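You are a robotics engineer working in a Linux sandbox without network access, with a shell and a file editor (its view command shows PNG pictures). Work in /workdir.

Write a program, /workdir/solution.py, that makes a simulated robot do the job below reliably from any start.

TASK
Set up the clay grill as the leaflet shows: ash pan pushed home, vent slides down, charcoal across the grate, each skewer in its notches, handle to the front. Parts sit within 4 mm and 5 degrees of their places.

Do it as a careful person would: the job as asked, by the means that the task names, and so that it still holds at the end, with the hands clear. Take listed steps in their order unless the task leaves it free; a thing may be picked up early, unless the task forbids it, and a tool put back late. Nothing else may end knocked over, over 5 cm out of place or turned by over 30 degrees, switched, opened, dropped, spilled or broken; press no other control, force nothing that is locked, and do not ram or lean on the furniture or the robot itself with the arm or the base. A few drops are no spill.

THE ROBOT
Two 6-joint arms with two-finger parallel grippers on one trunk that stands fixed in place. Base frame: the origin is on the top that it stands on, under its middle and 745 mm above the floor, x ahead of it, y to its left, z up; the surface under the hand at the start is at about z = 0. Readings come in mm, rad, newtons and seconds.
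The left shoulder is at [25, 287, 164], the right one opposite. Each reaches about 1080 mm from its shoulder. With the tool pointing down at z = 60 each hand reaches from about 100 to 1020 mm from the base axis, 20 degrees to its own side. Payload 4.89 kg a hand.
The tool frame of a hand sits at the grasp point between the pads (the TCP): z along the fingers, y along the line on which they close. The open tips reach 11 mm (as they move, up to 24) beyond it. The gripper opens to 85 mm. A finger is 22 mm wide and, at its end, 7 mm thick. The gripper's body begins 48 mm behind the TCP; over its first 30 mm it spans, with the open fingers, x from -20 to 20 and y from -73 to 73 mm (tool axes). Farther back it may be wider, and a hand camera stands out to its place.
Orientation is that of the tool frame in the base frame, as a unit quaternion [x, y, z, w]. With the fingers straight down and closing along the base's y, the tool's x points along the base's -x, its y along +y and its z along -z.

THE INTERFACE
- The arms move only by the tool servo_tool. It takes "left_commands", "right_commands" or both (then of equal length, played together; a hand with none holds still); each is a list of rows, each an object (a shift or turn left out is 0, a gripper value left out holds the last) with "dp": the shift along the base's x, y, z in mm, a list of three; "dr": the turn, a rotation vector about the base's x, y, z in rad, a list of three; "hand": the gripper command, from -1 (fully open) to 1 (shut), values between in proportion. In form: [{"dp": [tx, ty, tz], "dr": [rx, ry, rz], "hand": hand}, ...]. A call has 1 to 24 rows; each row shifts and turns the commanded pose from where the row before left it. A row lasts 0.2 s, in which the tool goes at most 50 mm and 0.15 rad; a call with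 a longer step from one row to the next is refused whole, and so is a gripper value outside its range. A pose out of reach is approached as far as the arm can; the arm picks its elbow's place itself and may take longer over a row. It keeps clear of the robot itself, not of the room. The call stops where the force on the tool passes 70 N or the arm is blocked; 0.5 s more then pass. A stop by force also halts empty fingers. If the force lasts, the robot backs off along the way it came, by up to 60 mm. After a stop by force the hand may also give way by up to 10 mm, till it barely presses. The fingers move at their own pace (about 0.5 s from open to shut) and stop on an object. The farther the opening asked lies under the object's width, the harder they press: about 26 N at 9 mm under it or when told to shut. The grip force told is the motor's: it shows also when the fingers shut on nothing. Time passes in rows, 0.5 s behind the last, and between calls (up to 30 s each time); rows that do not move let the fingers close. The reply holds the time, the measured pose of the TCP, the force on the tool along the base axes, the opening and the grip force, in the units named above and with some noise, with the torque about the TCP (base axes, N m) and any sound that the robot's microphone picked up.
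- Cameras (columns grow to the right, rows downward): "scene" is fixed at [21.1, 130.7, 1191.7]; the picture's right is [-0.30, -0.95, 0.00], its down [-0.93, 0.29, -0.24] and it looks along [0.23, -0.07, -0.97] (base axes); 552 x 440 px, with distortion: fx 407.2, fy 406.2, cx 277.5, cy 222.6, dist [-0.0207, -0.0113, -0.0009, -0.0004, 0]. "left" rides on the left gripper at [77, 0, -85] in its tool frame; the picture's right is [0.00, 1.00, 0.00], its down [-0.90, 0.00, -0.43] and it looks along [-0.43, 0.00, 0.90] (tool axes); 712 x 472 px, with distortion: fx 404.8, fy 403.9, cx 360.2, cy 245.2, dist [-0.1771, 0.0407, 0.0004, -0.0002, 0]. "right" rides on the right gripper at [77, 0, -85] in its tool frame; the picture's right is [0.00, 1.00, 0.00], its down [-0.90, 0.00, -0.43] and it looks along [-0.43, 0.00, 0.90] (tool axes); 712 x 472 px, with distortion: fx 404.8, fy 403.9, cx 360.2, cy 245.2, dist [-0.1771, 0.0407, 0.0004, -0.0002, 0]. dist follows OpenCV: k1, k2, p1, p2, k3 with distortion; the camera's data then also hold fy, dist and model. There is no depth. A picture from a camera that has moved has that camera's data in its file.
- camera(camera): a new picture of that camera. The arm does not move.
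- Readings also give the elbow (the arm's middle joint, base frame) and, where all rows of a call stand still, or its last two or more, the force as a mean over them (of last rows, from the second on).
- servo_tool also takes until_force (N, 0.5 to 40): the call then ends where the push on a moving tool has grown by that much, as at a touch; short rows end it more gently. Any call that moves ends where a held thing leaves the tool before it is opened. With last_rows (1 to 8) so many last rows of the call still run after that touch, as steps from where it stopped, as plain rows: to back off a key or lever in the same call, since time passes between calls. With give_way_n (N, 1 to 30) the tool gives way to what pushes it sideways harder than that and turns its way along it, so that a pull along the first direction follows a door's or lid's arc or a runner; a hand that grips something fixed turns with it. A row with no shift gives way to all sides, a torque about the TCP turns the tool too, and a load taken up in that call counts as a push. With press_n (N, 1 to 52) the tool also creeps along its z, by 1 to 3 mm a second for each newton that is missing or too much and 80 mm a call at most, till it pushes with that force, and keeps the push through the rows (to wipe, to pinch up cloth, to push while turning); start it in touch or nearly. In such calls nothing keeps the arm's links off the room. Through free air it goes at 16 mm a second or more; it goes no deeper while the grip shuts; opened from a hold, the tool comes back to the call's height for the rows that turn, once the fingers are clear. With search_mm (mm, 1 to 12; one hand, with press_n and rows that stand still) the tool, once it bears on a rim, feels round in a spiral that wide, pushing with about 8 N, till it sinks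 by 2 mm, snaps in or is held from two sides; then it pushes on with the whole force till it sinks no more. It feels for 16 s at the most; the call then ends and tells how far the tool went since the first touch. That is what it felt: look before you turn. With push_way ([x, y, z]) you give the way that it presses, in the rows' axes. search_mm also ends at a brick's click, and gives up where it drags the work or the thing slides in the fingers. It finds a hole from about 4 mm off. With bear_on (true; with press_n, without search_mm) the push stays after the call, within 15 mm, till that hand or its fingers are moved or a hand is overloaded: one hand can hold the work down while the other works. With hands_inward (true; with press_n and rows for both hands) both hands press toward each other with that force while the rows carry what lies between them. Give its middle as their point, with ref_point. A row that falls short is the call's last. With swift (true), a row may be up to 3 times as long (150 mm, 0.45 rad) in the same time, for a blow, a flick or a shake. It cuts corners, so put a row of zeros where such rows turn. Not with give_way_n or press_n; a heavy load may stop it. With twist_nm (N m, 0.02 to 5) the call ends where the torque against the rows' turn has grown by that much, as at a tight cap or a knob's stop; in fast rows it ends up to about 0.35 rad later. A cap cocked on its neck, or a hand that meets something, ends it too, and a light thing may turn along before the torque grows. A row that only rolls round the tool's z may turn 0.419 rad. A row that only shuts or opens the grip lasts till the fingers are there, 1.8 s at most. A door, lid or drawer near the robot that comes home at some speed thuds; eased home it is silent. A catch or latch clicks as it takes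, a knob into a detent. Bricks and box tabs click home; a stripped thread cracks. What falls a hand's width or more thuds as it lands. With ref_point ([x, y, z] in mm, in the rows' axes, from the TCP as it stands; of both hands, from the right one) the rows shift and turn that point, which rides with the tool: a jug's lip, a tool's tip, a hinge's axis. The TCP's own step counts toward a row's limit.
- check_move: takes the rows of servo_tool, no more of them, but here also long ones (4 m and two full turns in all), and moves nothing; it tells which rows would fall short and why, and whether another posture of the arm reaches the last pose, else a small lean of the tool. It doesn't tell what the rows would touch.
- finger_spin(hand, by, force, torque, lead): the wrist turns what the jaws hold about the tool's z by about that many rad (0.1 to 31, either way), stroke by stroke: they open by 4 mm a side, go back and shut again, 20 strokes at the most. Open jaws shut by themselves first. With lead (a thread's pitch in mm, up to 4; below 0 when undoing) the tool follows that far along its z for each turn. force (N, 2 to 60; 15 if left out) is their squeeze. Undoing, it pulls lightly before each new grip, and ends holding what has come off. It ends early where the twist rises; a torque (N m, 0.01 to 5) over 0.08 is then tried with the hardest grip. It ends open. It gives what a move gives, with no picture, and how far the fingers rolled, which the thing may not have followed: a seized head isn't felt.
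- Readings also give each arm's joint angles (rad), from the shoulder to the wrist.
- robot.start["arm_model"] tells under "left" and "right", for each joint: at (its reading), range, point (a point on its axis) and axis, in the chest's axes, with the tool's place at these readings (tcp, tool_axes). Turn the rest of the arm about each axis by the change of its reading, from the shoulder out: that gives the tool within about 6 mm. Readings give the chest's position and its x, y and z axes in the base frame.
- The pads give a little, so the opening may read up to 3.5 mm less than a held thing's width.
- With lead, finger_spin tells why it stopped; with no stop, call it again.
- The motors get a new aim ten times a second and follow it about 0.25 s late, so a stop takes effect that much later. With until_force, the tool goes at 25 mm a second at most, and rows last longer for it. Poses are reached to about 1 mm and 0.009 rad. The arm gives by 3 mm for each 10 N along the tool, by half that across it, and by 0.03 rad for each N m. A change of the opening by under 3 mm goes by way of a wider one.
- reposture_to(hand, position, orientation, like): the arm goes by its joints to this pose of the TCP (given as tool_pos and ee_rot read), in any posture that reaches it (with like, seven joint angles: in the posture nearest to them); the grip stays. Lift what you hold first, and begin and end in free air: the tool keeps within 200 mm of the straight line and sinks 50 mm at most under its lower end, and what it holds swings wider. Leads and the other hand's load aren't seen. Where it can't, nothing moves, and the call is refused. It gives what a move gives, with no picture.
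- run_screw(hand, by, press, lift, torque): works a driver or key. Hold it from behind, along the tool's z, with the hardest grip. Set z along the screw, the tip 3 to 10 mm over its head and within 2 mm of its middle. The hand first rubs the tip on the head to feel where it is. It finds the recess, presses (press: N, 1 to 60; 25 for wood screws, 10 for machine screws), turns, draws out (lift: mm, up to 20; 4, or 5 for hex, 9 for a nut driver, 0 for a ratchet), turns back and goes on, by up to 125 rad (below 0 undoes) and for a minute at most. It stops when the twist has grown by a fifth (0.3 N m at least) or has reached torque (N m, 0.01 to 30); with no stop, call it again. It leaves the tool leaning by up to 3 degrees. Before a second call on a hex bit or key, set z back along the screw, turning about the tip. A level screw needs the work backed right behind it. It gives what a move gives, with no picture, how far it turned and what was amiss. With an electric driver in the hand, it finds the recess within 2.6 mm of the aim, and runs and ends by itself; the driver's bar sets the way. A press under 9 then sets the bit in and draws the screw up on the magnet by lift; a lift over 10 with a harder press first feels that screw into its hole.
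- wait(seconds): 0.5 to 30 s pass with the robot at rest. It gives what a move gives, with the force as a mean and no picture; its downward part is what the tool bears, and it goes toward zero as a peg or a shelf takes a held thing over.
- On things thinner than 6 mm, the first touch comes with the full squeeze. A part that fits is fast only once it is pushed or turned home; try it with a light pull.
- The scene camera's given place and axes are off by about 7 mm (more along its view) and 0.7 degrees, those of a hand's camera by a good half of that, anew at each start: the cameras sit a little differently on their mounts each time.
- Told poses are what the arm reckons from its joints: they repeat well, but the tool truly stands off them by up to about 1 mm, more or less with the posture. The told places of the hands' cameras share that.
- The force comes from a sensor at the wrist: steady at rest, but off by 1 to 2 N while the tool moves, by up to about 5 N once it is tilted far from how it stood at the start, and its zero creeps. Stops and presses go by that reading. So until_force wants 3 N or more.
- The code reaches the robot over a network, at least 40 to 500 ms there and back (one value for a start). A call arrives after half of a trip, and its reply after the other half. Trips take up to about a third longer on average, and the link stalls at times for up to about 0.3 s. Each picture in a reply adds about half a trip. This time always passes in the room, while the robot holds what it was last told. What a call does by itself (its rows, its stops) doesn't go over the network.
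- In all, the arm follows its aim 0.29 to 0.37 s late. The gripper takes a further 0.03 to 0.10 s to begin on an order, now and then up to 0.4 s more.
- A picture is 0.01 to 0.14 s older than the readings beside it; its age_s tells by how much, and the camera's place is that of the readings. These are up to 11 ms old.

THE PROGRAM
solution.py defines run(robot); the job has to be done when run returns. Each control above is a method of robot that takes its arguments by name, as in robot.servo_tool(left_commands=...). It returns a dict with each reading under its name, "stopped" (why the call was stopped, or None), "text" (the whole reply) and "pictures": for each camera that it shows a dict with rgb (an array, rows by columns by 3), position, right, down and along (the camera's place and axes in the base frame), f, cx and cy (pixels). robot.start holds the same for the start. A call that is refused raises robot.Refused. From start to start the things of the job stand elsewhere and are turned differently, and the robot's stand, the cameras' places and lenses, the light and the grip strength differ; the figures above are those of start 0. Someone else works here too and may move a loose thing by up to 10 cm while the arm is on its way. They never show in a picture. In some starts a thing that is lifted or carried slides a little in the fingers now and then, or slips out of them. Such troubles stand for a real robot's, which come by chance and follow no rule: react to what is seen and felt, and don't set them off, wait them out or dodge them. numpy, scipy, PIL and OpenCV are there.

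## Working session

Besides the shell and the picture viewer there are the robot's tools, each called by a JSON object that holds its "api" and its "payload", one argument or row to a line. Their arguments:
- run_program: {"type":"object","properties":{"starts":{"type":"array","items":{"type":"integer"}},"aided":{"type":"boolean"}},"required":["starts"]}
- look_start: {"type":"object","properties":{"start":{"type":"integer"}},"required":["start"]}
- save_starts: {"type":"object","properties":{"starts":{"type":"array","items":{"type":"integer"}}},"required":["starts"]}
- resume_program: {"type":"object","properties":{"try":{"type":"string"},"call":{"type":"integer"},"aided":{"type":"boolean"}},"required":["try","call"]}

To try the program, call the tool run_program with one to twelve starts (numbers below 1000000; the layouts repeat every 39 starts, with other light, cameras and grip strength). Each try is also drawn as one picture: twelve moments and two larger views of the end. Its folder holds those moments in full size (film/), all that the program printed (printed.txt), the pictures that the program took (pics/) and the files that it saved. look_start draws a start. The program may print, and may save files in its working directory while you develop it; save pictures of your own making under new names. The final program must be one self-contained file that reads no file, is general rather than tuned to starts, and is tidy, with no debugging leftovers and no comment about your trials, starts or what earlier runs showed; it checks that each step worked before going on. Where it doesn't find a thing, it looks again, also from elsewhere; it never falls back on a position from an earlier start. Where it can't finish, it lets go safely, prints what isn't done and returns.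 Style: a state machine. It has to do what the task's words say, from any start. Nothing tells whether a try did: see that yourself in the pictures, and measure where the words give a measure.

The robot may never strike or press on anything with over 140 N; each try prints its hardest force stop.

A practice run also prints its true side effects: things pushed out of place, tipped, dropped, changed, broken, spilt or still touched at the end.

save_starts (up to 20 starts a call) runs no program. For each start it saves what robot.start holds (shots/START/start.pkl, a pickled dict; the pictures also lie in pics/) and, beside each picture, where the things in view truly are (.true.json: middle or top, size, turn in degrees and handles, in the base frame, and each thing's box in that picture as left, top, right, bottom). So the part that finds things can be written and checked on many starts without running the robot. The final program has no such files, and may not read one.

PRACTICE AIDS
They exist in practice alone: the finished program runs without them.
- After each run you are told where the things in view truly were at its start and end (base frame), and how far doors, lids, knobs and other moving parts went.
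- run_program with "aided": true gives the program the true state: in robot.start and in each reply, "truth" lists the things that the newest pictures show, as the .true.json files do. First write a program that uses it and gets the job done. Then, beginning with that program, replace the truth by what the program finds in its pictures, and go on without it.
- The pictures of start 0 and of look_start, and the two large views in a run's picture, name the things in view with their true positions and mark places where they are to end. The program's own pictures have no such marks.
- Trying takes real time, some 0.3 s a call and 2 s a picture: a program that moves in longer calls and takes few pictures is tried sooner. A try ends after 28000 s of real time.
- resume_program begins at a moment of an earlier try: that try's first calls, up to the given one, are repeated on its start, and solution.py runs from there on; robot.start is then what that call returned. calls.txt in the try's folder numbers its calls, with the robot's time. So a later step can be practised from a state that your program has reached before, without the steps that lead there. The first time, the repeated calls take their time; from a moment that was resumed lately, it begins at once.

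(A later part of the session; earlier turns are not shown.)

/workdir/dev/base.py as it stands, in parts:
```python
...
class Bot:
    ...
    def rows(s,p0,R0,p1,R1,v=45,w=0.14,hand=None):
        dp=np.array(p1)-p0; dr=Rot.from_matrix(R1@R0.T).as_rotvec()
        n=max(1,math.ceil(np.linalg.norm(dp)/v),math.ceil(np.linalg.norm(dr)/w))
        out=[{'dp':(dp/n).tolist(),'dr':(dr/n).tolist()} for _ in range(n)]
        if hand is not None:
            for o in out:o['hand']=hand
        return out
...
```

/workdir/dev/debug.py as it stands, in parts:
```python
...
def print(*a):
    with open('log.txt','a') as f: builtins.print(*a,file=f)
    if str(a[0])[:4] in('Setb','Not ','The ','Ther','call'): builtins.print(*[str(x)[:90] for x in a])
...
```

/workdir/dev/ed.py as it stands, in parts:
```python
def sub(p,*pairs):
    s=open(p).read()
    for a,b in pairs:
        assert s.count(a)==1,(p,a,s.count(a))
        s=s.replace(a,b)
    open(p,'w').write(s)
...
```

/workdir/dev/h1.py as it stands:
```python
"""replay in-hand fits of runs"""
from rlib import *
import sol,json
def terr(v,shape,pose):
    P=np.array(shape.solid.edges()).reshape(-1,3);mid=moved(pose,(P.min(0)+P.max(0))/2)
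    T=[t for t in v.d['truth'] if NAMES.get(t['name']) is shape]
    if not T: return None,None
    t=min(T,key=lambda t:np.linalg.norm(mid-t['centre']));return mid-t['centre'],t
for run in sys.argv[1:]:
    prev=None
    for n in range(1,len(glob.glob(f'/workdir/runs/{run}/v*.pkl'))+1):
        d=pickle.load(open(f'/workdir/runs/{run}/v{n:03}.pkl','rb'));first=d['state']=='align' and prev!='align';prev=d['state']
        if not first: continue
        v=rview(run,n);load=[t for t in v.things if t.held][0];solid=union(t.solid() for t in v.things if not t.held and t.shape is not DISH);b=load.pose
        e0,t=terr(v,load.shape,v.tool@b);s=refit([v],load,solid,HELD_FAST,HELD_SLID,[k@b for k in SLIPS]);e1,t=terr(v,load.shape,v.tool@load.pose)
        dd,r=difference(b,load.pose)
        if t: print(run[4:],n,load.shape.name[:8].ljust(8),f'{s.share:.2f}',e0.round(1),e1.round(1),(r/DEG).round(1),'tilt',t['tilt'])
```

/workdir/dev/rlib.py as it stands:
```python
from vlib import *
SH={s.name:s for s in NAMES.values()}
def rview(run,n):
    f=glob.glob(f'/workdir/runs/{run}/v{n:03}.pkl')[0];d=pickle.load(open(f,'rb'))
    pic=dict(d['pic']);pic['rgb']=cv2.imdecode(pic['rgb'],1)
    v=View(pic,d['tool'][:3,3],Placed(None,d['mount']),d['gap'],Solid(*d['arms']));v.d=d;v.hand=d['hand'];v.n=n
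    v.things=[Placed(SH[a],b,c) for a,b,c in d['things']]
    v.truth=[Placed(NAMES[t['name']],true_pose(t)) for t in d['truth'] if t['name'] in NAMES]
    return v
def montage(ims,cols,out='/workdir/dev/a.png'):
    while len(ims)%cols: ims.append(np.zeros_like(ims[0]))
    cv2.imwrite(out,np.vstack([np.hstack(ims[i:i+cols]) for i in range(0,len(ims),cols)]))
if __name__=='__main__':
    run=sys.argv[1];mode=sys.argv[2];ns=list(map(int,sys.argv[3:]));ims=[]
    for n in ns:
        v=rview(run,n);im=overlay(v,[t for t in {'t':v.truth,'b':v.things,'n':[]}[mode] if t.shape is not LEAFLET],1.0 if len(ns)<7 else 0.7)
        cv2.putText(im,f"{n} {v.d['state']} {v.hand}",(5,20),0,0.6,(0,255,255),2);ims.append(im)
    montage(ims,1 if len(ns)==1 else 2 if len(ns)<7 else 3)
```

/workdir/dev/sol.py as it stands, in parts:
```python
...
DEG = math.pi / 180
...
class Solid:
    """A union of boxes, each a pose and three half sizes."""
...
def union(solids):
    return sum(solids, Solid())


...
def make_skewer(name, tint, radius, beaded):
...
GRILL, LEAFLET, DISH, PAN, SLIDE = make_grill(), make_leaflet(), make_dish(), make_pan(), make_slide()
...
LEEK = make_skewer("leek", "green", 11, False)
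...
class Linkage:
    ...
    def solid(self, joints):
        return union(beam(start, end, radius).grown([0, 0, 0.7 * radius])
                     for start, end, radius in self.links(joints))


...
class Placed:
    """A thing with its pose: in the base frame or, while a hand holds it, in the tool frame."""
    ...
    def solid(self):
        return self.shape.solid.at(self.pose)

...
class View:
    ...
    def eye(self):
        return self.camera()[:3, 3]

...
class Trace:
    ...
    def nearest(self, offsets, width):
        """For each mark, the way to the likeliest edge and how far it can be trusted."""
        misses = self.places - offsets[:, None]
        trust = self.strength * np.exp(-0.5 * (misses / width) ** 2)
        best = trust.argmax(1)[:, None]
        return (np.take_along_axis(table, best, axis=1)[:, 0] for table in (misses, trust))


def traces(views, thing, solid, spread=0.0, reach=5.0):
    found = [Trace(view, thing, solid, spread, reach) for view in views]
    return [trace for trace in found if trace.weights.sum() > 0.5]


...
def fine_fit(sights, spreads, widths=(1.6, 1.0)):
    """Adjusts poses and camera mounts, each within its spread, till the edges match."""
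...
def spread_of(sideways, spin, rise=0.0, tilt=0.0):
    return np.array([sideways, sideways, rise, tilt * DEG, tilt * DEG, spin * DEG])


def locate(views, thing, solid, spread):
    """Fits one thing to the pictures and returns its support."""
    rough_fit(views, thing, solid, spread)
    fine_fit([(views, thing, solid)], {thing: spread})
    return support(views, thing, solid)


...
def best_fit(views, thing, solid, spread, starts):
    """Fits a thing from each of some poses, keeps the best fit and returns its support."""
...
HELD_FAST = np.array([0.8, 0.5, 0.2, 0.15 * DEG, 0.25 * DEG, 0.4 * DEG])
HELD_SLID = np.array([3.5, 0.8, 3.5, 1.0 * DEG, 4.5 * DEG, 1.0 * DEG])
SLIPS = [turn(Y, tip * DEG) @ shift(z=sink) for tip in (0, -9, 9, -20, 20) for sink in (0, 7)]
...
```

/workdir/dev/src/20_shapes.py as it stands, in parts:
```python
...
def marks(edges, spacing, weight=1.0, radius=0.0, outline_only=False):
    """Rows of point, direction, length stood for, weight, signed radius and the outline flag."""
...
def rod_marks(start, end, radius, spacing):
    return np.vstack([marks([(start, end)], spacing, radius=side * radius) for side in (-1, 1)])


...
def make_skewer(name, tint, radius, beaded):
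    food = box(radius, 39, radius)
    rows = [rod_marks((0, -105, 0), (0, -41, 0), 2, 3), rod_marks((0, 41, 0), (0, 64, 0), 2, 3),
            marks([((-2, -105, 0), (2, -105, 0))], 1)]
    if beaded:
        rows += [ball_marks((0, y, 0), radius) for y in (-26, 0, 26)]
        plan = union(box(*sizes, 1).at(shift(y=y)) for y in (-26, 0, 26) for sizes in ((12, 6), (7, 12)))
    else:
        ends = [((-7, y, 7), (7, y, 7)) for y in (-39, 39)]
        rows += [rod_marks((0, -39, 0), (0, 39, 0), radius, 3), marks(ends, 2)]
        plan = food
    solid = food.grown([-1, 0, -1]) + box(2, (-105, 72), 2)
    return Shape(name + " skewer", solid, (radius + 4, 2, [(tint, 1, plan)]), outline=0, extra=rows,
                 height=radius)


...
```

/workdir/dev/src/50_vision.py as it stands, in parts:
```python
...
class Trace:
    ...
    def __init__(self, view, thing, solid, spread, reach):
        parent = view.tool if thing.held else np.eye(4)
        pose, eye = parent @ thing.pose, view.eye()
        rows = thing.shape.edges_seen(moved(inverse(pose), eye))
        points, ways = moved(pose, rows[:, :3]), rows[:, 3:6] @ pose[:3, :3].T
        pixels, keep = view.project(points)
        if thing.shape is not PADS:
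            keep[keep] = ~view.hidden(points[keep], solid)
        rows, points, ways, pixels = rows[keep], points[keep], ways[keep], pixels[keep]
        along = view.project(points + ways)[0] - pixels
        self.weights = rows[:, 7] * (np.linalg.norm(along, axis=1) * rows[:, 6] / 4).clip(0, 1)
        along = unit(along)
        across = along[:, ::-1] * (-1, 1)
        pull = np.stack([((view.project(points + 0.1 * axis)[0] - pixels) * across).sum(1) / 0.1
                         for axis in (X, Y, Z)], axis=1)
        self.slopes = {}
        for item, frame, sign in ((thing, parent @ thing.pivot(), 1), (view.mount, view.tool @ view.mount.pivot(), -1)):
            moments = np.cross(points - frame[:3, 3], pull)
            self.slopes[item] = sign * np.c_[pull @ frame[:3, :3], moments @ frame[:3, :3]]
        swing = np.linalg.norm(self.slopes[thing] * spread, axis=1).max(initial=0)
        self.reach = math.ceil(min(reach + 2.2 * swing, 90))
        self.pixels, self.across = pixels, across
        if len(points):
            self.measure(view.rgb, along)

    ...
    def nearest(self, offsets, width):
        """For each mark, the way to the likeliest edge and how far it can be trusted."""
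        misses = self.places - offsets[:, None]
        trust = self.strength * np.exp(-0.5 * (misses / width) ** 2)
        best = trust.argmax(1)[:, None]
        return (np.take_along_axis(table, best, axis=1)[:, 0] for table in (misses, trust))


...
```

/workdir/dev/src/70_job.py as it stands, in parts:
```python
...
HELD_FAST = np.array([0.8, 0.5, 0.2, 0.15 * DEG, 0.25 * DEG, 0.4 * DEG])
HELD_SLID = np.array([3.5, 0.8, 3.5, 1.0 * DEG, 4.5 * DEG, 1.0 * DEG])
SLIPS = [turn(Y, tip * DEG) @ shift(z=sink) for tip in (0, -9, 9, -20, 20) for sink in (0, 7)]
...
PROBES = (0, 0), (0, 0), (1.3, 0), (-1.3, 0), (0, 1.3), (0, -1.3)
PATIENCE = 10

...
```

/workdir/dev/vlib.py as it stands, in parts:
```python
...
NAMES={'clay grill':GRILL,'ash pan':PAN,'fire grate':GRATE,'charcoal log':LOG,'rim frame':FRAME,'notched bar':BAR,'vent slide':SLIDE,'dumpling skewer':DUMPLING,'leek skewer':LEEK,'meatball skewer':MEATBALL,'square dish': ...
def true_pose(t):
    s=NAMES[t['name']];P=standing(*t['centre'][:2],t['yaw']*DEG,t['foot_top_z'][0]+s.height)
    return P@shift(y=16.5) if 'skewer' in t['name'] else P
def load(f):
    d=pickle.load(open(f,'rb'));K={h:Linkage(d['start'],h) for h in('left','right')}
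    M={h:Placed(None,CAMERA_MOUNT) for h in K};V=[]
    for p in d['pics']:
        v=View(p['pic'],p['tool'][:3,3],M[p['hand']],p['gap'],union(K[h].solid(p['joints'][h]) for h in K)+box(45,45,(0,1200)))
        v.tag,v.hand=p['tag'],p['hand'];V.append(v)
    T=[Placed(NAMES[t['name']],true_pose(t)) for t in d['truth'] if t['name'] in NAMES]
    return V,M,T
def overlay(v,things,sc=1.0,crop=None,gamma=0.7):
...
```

View /workdir/dev/a.png

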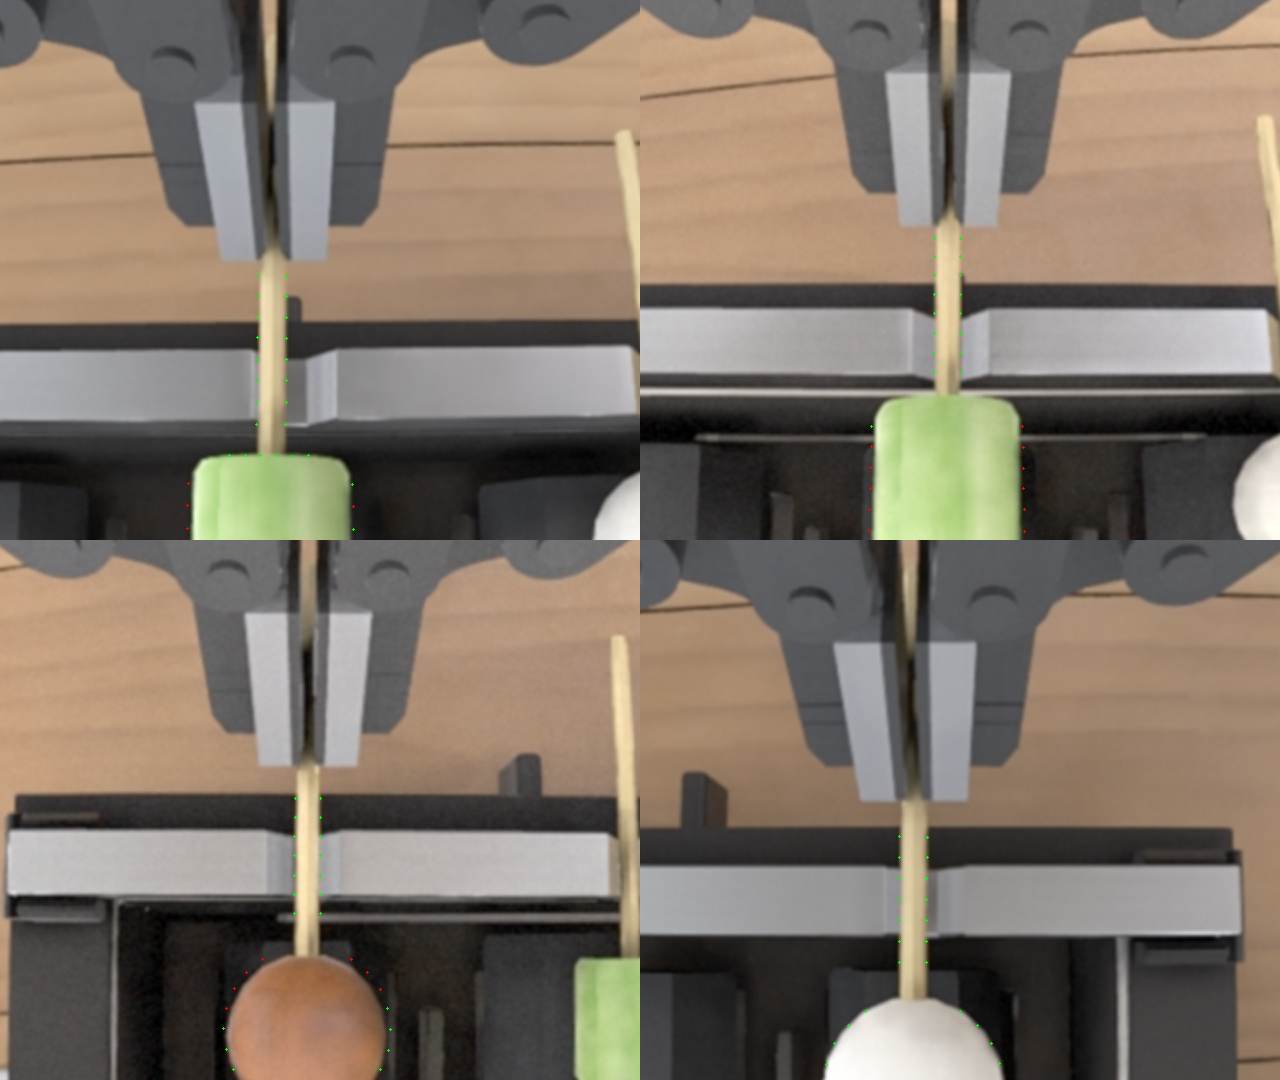

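```bash
cd /workdir/dev; export OMP_NUM_THREADS=1; cat > k2.py <<'E'
from rlib import *
import sol
acc={}
for run in ('017_start8','017_start21','017_start37'):
    for n in range(1,len(glob.glob(f'/workdir/runs/{run}/v*.pkl'))+1):
        d=pickle.load(open(f'/workdir/runs/{run}/v{n:03}.pkl','rb'))
        if d['state'] not in('approach','verify'): continue
        T=[t for t in d['truth'] if 'skewer' in t['name'] and t['tilt']<3]
        if not T: continue
        v=rview(run,n)
        for t in T:
            S=NAMES[t['name']];P=true_pose(t)
            P[2,3]=t['centre'][2]
            if np.linalg.norm(v.eye()-P[:3,3])>260: continue
            best=[]
            for r in np.arange(S.height-1.5,S.height+1.01,0.25):
                sh=make_skewer('x','white',r,S is not LEEK);th=Placed(sh,P.copy())
                fine_fit([([v],th,Solid())],{th:spread_of(1,0.6)})
                tot=0;w=0
                for tr in traces([v],th,Solid()):
                    m,k=tr.nearest(np.zeros(len(tr.weights)),0.7);tot+=k@tr.weights;w+=tr.weights.sum()
                best.append((tot/(w+1e-6),r,w))
            b=max(best)
            if b[2]>25: acc.setdefault(t['name'],[]).append((b[1],t['centre'][2],t['size'] if 'size' in t else 0))
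for k,a in acc.items(): print(k,[x[0] for x in a],set(x[1] for x in a),a[0][2])
E
python k2.py
```

```text
meatball skewer [np.float64(13.25), np.float64(13.5), np.float64(12.75), np.float64(13.25), np.float64(13.25), np.float64(13.25), np.float64(13.75), np.float64(13.75), np.float64(13.5), np.float64(13.5), np.float64(13.5), np.float64(12.25), np.float64(14.0), np.float64(13.75), np.float64(13.5), np.float64(12.25), np.float64(13.25), np.float64(13.5), np.float64(13.5), np.float64(13.25), np.float64(13.25), np.float64(13.25), np.float64(13.5)] {18.0} [26.0, 177.0, 26.0]
dumpling skewer [np.float64(14.0), np.float64(13.5), np.float64(13.5), np.float64(13.5), np.float64(13.5)] {18.0} [26.0, 177.0, 26.0]
leek skewer [np.float64(11.25), np.float64(11.25), np.float64(11.0), np.float64(11.25), np.float64(11.0), np.float64(11.25), np.float64(11.25)] {16.0, 12.0} [22.0, 177.0, 22.0]
```

```bash
cd /workdir; grep -n -A12 "PLAN notched" runs/017_start8/log.txt | cut -c1-190 | tail -42; grep -A8 "PLAN notched" runs/017_start37/log.txt | cut -c1-190
```

```text
90:[243 t=485] PLAN notched bar at [562.6 325.5   0. ] -> back bar left lean 0 x [-1.  0. -0.] open 30 cost 5.4 cpu 2.8
91-    fit v[55] notched bar s=0.98 last=[0.98, 323.68] d=[-0.2  0.1  0.4] r=[0. 0. 0.] vs truth [-0.6 -0.4  0.4] yaw 0.2 tilt 0.0/0
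92-    fit v[55, 56] notched bar s=0.98 last=[0.96, 231.63] d=[ 0.3 -0.1  0.1] r=[0. 0. 0.] vs truth [-0.4 -0.5  0.5] yaw 0.2 tilt 0.0/0
93-    gap 12.1
94-    fit v[57] notched bar held s=0.96 last=[0.96, 115.51] d=[ 0.1 -0.5 -0.9] r=[1.1 0.5 0. ] vs truth [-0.6 -0.8  1.2] yaw -0.3 tilt 1.3/0
95-    fit v[57] rim frame s=0.85 last=[0.85, 112.0] d=[-0.  -0.3  0. ] r=[-0.  -0.  -0.1] vs truth [ 0.2  0.8 -1.6] yaw -0.6 tilt 0.9/0
96-      stop: stopped in row 9 (left hand): touch [-0.8  0.5  1.3] at [ 0.2 -0.1  1.3] [ 0.2 -0.4  0.2] []
97-    seated off [ 0.2 -0.1  1.3] [ 0.2 -0.4  0.2] force [-0.8  0.5  1.3] tries 0
98-    fit v[58, 59] rim frame s=0.97 last=[0.98, 174.0] d=[-0.1 -1.1  0. ] r=[-0.   0.   0.2] vs truth [ 0.1 -0.3 -1.6] yaw -0.4 tilt 0.9/0
99-    fit v[58, 59] notched bar s=0.96 last=[0.95, 275.74] d=[-0.2  0.3  3.1] r=[-1.2 -0.5  0. ] vs truth [-0.4 -1.1  3.1] yaw -0.4 tilt 1.3/0
100-    VERIFY back bar [-1.1  0.6  4.2] [ 0.5 -1.2  0. ]
101:[265 t=518] PLAN notched bar at [ 645.6 -237.8    0. ] -> front bar right lean 0 x [-1.  0. -0.] open 30 cost 6.7 cpu 1.4
102-    fit v[60] notched bar s=0.97 last=[0.97, 321.01] d=[ 0.  -0.2  0.4] r=[0. 0. 0.] vs truth [ 0.7 -1.   0.4] yaw 0.5 tilt 0.0/0
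103-    fit v[60, 61] notched bar s=0.98 last=[0.97, 236.02] d=[-0.  -0.   0.3] r=[0. 0. 0.] vs truth [ 0.6 -1.   0.8] yaw 0.5 tilt 0.0/0
104-    gap 12.1
105-    fit v[62] notched bar held s=0.91 last=[0.91, 119.39] d=[ 1.8  0.3 -1.3] r=[-1.1  0.3 -0. ] vs truth [ 0.6 -2.   2.9] yaw -0.0 tilt 1.4/1
106-    fit v[62] rim frame s=0.96 last=[0.96, 98.0] d=[ 1. -0.  0.] r=[ 0.  0. -0.] vs truth [ 1.  -0.3 -1.6] yaw -0.4 tilt 0.9/0
107-      stop: stopped in row 7 (right hand): touch [ 0.2 -0.3  0. ] at [ 0.5 -0.3  5. ] [-0.4  0.1  0.3] []
108-    not seated, try 1
109-    fit v[63] notched bar held s=0.91 last=[0.91, 118.58] d=[ 0.3  0.1 -0.9] r=[-0.1 -1.5 -0.1] vs truth [ 0.2 -2.8  3.4] yaw 0.5 tilt 1.5/2
110-    fit v[63] rim frame s=0.96 last=[0.96, 95.0] d=[-0.6  1.   0. ] r=[ 0. -0.  0.] vs truth [ 0.5 -0.3 -1.6] yaw 0.6 tilt 0.9/0
111-      stop: stopped in row 6 (right hand): touch [-0.8 -0.7  0.9] at [0.2 0.4 6.3] [ 0.2  0.1 -0.1] []
112-    not seated, try 2
113-    fit v[64] notched bar held s=0.91 last=[0.91, 116.82] d=[-0.5 -0.  -0.7] r=[ 0.1 -1.9 -0. ] vs truth [ 0.7 -2.2  3.8] yaw 0.6 tilt 1.9/2
--
121:[301 t=574] PLAN notched bar at [403.1  34.3 123.5] -> front bar left lean 0 x [-1.  0. -0.] open 30 cost 6.1 cpu 1.6
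122-    fit v[67] notched bar s=0.96 last=[0.96, 280.57] d=[-0.5 -1.3  0.1] r=[-0.   0.  -0.1] vs truth [-0.4 -1.9  4.5] yaw 0.5 tilt 1.3/0
123-    fit v[67, 68] notched bar s=0.96 last=[0.95, 251.41] d=[ 0.1 -1.1  0.1] r=[0. 0. 0.] vs truth [-0.3 -3.   4.6] yaw 0.5 tilt 1.3/0
124-    gap 12.1
125-    fit v[69] notched bar held s=0.91 last=[0.91, 118.44] d=[-1.5 -0.6  0.9] r=[ 0.9 -2.4  0.2] vs truth [ 0.  -3.1  3. ] yaw -0.4 tilt 2.3/1
126-    fit v[69] rim frame s=0.92 last=[0.92, 36.0] d=[-0.4 -1.2  0. ] r=[-0.   0.  -0.1] vs truth [ 0.3  0.3 -1.6] yaw 0.4 tilt 0.9/0
127-    fit v[70] notched bar held s=0.92 last=[0.92, 118.48] d=[-0.5  0.   0.6] r=[ 0.1  0.4 -0. ] vs truth [ 0.3 -2.1  2.6] yaw -0.3 tilt 0.6/1
128-    fit v[70] rim frame s=0.92 last=[0.92, 49.0] d=[ 0.  -0.1  0. ] r=[ 0.  -0.   0.1] vs truth [ 0.3  0.2 -1.6] yaw 0.5 tilt 0.9/0
129-      stop: stopped in row 7 (left hand): touch [-0.2 -1.   0.8] at [ 0.2 -0.5  5.6] [0.2 0.3 0.1] []
130-    not seated, try 1
131-    fit v[71] notched bar held s=0.92 last=[0.92, 117.64] d=[-0.5  0.  -0.5] r=[ 0.  -1.7 -0.1] vs truth [-0.  -1.8  2.1] yaw -0.5 tilt 1.4/1
132-    fit v[71] rim frame s=0.94 last=[0.94, 49.0] d=[-0.2  0.1  0. ] r=[-0.   0.  -0.1] vs truth [ 0.1  0.3 -1.6] yaw 0.4 tilt 0.9/0
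133-      stop: stopped in row 7 (left hand): touch [ 0.2 -0.9  0.3] at [0.6 0.2 4.8] [-0.4 -0.2  0.1] []
[360 t=794] PLAN notched bar at [ 646.7 -134.1    0. ] -> back bar right lean 0 x [ 1. -0. -0.] open 30 cost 6.7 cpu 3.7
    fit v[80] notched bar s=0.99 last=[0.99, 314.64] d=[-0.2 -0.1  1.1] r=[ 0.   0.  -0.1] vs truth [-0.4 -0.2  1.1] yaw 0.5 tilt 0.0/0
    fit v[80, 81] notched bar s=0.99 last=[0.99, 246.53] d=[-0.1  0.1  0.2] r=[0. 0. 0.] vs truth [-0.6 -0.1  1.3] yaw 0.5 tilt 0.0/0
    gap 12.0
    fit v[82] notched bar held s=0.98 last=[0.98, 129.69] d=[ 1.3  0.7 -0. ] r=[-2.1  0.6  0. ] vs truth [-0.3  0.7  2.2] yaw 0.4 tilt 2.1/1
    fit v[82] rim frame s=0.90 last=[0.9, 163.0] d=[-0.8 -0.2  0. ] r=[ 0.  -0.  -0.2] vs truth [-0.9 -0.4 -0.6] yaw 0.2 tilt 0.2/0
    fit v[83] notched bar held s=0.97 last=[0.97, 129.69] d=[-0.1  0.   0.1] r=[-0.2 -0.   0. ] vs truth [0.3 0.7 2. ] yaw -0.1 tilt 0.1/3
    fit v[83] rim frame s=0.81 last=[0.81, 217.0] d=[ 0.6 -0.1  0. ] r=[-0.  0. -0.] vs truth [-0.4 -0.5 -0.6] yaw 0.2 tilt 0.2/0
      stop: stopped in row 7 (right hand): touch [0.8 1.5 0.3] at [-0.   0.1  4.8] [ 0.3 -0.2 -0.1] []
--
[400 t=864] PLAN notched bar at [552.  324.9   0. ] -> front bar left lean 0 x [ 1. -0. -0.] open 30 cost 6.5 cpu 1.6
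    fit v[89] notched bar s=0.99 last=[0.99, 321.25] d=[-0.  -0.7  0.9] r=[0. 0. 0.] vs truth [ 0.  -0.8  0.9] yaw 0.5 tilt 0.0/0
    fit v[89, 90] notched bar s=0.98 last=[0.96, 239.73] d=[-0.1  0.2  0.3] r=[0. 0. 0.] vs truth [-0.1 -0.6  1.2] yaw 0.5 tilt 0.0/0
    gap 12.0
    fit v[91] notched bar held s=0.97 last=[0.97, 127.56] d=[ 0.9 -0.7  1.8] r=[ 2.3  3.3 -0.2] vs truth [-0.6  0.2  2.2] yaw 0.4 tilt 3.6/2
    fit v[91] rim frame s=0.96 last=[0.96, 114.0] d=[-0.3 -0.7  0. ] r=[-0.  -0.  -0.2] vs truth [-0.8 -1.7 -0.6] yaw 0.2 tilt 0.2/0
    fit v[92] notched bar held s=0.97 last=[0.97, 128.57] d=[-0.2 -0.1  0.2] r=[ 0.2 -0.1 -0. ] vs truth [-0.5  0.5  2.2] yaw -0.1 tilt 0.3/3
    fit v[92] rim frame s=0.94 last=[0.94, 120.0] d=[-0.1  0.1  0. ] r=[-0. -0. -0.] vs truth [-0.9 -1.7 -0.6] yaw 0.2 tilt 0.2/0
      stop: stopped in row 7 (left hand): touch [0.4 0.4 0.1] at [-0.6  0.2  4.5] [ 0.2 -0.3  0. ] []
--
[428 t=915] PLAN notched bar at [393.5  16.1 123.5] -> front bar right lean 0 x [ 1. -0. -0.] open 30 cost 5.8 cpu 2.4
    fit v[95] notched bar s=0.98 last=[0.98, 299.07] d=[0.2 1.3 0.5] r=[ 0.  0. -0.] vs truth [-0.2  2.2  5. ] yaw 0.2 tilt 1.1/0
    fit v[95, 96] notched bar s=0.97 last=[0.95, 241.08] d=[ 0.4 -0.  -0.1] r=[-0.  0. -0.] vs truth [0.2 2.2 4.9] yaw 0.2 tilt 1.1/0
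    gap 12.0
    fit v[97] notched bar held s=0.92 last=[0.92, 131.54] d=[-0.5  0.6  1.5] r=[-1.9 -1.7  0. ] vs truth [0.1 2.4 2.9] yaw 0.4 tilt 2.5/1
    fit v[97] rim frame s=0.94 last=[0.94, 120.0] d=[0.  0.9 0. ] r=[-0.  -0.  -0.2] vs truth [-0.4 -0.8 -0.6] yaw 0.2 tilt 0.2/0
    fit v[98] notched bar held s=0.95 last=[0.95, 131.21] d=[-1.5  0.2 -1.3] r=[-0.4 -0.6 -0.1] vs truth [0.2 0.2 5.2] yaw 0.5 tilt 0.6/2
    fit v[98] rim frame s=0.95 last=[0.95, 132.0] d=[ 0.2 -0.2  0. ] r=[ 0.  -0.   0.2] vs truth [-0.2 -1.1 -0.6] yaw 0.3 tilt 0.2/0
      stop: stopped in row 7 (right hand): touch [0.4 1.4 0.2] at [-0.5  0.6  4.6] [ 0.2 -0.6  0.1] []
```

```bash
cd /workdir/dev; export OMP_NUM_THREADS=1; cat ed.py; cat build.sh; python - <<'E'
from ed import *
sub('src/50_vision.py',
("        self.pixels, self.across = pixels, across\n","        self.pixels, self.across, self.vagueness = pixels, across, 1 + np.abs(rows[:, 8:9]) / 8\n"),
('''        """For each mark, the way to the likeliest edge and how far it can be trusted."""''','''        """For each mark, the way to the likeliest edge and how far it can be trusted.

        Shading makes the outline of a round thing vaguer than an edge.
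        """'''),
("(misses / width) ** 2","(misses / width / self.vagueness) ** 2"))
sub('src/70_job.py',("1.0 * DEG, 4.5 * DEG, 1.0 * DEG","0.4 * DEG, 4.5 * DEG, 1.0 * DEG"))
E
cd ..; dev/build.sh dev/debug.py; cd dev; python h1.py 017_start8 017_start21 017_start37 017_start35 | grep -E "leek|dump|meat|notch"
```

```text
def sub(p,*pairs):
    s=open(p).read()
    for a,b in pairs:
        assert s.count(a)==1,(p,a,s.count(a))
        s=s.replace(a,b)
    open(p,'w').write(s)
def between(p,a,b,new):
    s=open(p).read();i=s.index(a);j=s.index(b,i) if b else len(s)
    open(p,'w').write(s[:i]+new+s[j:])
#!/bin/bash
# usage: build.sh [extra files]  -> solution.py (and dev/sol.py for offline import)
cd /workdir
cat dev/src/*.py > dev/sol.py
cat dev/src/*.py "$@" > solution.py
python3 -m py_compile solution.py
start8 57 notched  0.95 [-0.9 -0.7  0.4] [-0.7 -0.5  0.7] [0.1 0.3 0. ] tilt 0
start8 62 notched  0.95 [ 0.7 -0.2  1.5] [ 0.8 -0.6  1.7] [-0.1  0.7  0. ] tilt 1
start8 69 notched  0.91 [-0.5 -4.3  3.9] [-0.1 -3.9  3.7] [ 0.2 -0.6  0.2] tilt 1
start8 77 dumpling 0.94 [-1.2  0.2 -0. ] [-1.   0.3  0.5] [-0.1  0.4  0.1] tilt 0
start8 82 leek ske 0.93 [-0.5  0.1  0. ] [-0.9  0.1 -1.7] [-0.1 -0.9  0. ] tilt 0
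start8 88 meatball 0.95 [-0.5  0.2  1.4] [-0.1  0.1  0.6] [ 0.  -0.4  0.2] tilt 0
start21 57 notched  0.95 [-0.2 -0.8  0.2] [-0.2 -0.3  0.8] [0.1 0.1 0.1] tilt 0
start21 62 notched  0.97 [ 0.5 -1.1  0.3] [ 0.4 -0.1  0.8] [ 0.3 -0.1 -0. ] tilt 0
start21 67 dumpling 0.95 [-1.2 -0.8  2.7] [-0.4 -0.7  1.7] [-0.1 -0.6 -0. ] tilt 2
start21 72 leek ske 0.95 [ 0.3 -1.2  1.1] [-1.9 -1.  -6.4] [ 0.2 -4.1  0.2] tilt 0
start21 78 meatball 0.95 [-1.7 -0.4  4.2] [-0.8 -0.5  3.1] [ 0.1 -0.9  0.3] tilt 0
start37 82 notched  0.97 [-0.6 -0.5  2.1] [-0.5  0.7  2.1] [-0.3  0.4  0. ] tilt 1
start37 91 notched  0.91 [-0.2 -0.3  4.1] [-0.3 -1.8  0.6] [ 1.   4.4 -0.3] tilt 2
start37 97 notched  0.94 [-0.2  2.7  4.4] [0.  1.7 4.5] [-0.2 -1.   0. ] tilt 1
start37 106 dumpling 0.92 [-0.4 -0.3  3.2] [-0.7  0.   1.8] [ 0. -1. -0.] tilt 17
```

```bash
cd /workdir/dev; export OMP_NUM_THREADS=1; cat > k1.py <<'E'
from rlib import *
ims=[]
for run,n in (('017_start21',72),):
    v=rview(run,n);load=[t for t in v.things if t.held][0];solid=union(t.solid() for t in v.things if not t.held and t.shape is not DISH);b=load.pose
    ims.append(overlay(v,[load],2.6,crop=(280,130,440,440)))
    print(locate([v],load,solid,HELD_FAST));ims.append(overlay(v,[load],2.6,crop=(280,130,440,440)))
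    print(best_fit([v],load,solid,HELD_SLID,[k@b for k in SLIPS]));ims.append(overlay(v,[load],2.6,crop=(280,130,440,440)))
montage(ims,3)
E
python k1.py
```

```text
Support(share=np.float64(0.9024434617801286), seen=np.float64(54.0))
Support(share=np.float64(0.9538461538461539), seen=np.float64(62.0))
```

View /workdir/dev/a.png

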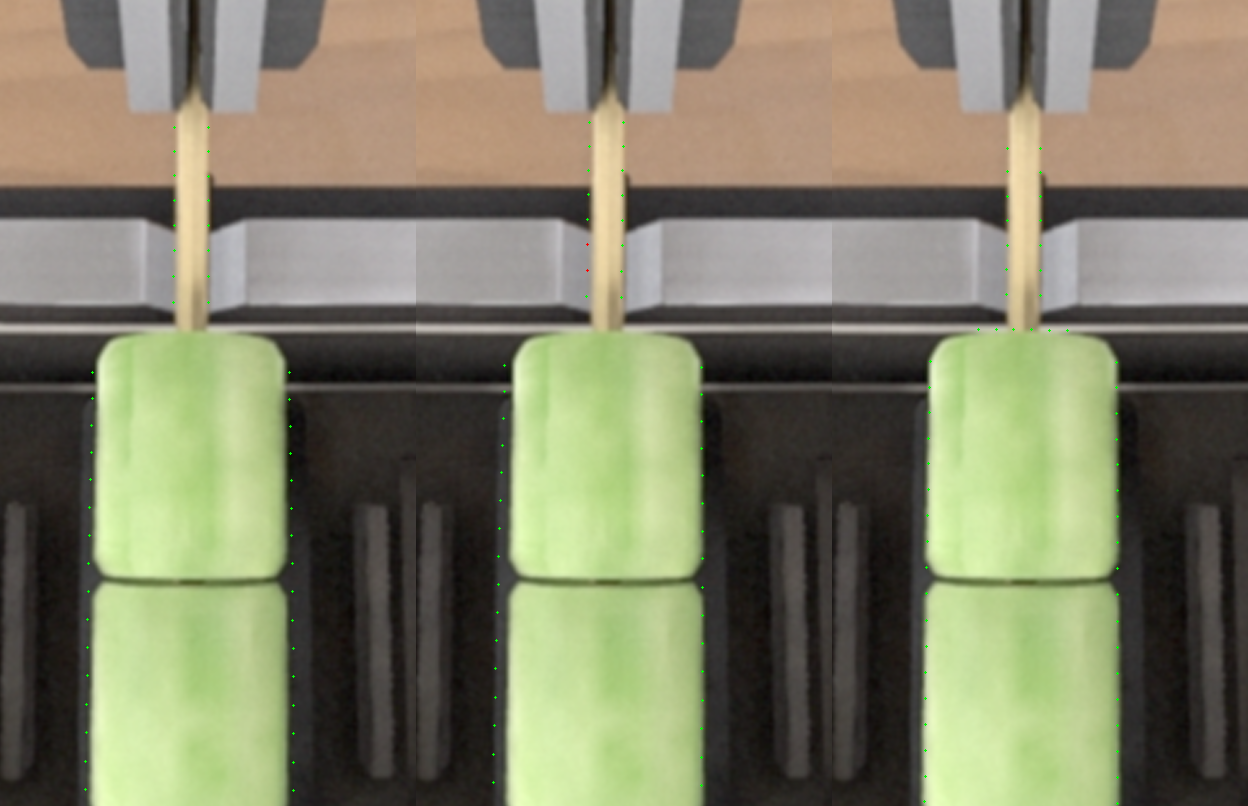

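```bash
cd /workdir/dev; export OMP_NUM_THREADS=1; python - <<'E'
from ed import *
sub('src/20_shapes.py',
("""        ends = [((-7, y, 7), (7, y, 7)) for y in (-39, 39)]
        rows += [rod_marks((0, -39, 0), (0, 39, 0), radius, 3), marks(ends, 2)]
""","""        rows += [marks([((-6, side * y, z), (6, side * y, z))], 2, radius=side * bend)
                 for side in (-1, 1) for y, z, bend in ((36.5, 8, 2.5), (13, 10, 0))]
        rows.append(rod_marks((0, -39, 0), (0, 39, 0), radius, 3))
"""))
E
cd ..; dev/build.sh dev/debug.py; cd dev; python h1.py 017_start8 017_start21 | grep -E "leek"; python k1.py
```

```text
start8 82 leek ske 0.94 [-0.5  0.1  0. ] [-0.6  0.1 -1.2] [-0.  -0.7  0.1] tilt 0
start21 72 leek ske 0.93 [ 0.3 -1.2  1.1] [ 0.1 -1.8  1. ] [-0.1 -0.2  0.6] tilt 0
Support(share=np.float64(0.9314228721386786), seen=np.float64(69.0))
Support(share=np.float64(0.8908819703395088), seen=np.float64(69.0))
```

View /workdir/dev/a.png

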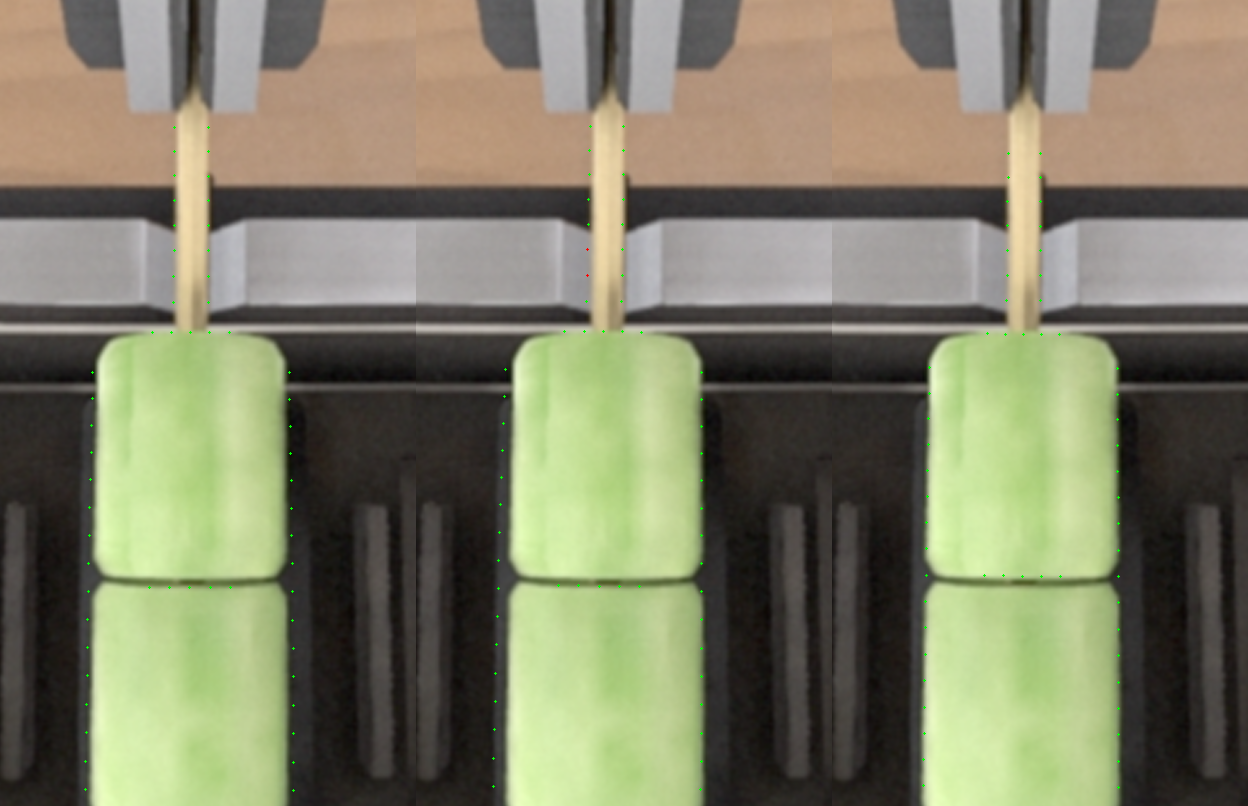

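```bash
cd /workdir; sed -i 's/^PATIENCE = 10/PATIENCE = 20/' dev/src/70_job.py; dev/build.sh dev/debug.py; ls runs/017_start8 | grep -v '^v[0-9]'; head -c 1500 runs/017_start8/printed.txt
```

```text
calls.txt
film
film.png
log.txt
pics
printed.txt
solution.py
Setback: the front bar lies 5 mm and 1 degrees off its place
The grill is set up.
calls 423 pics 91 time 779.4 cpu 55.178346801
```

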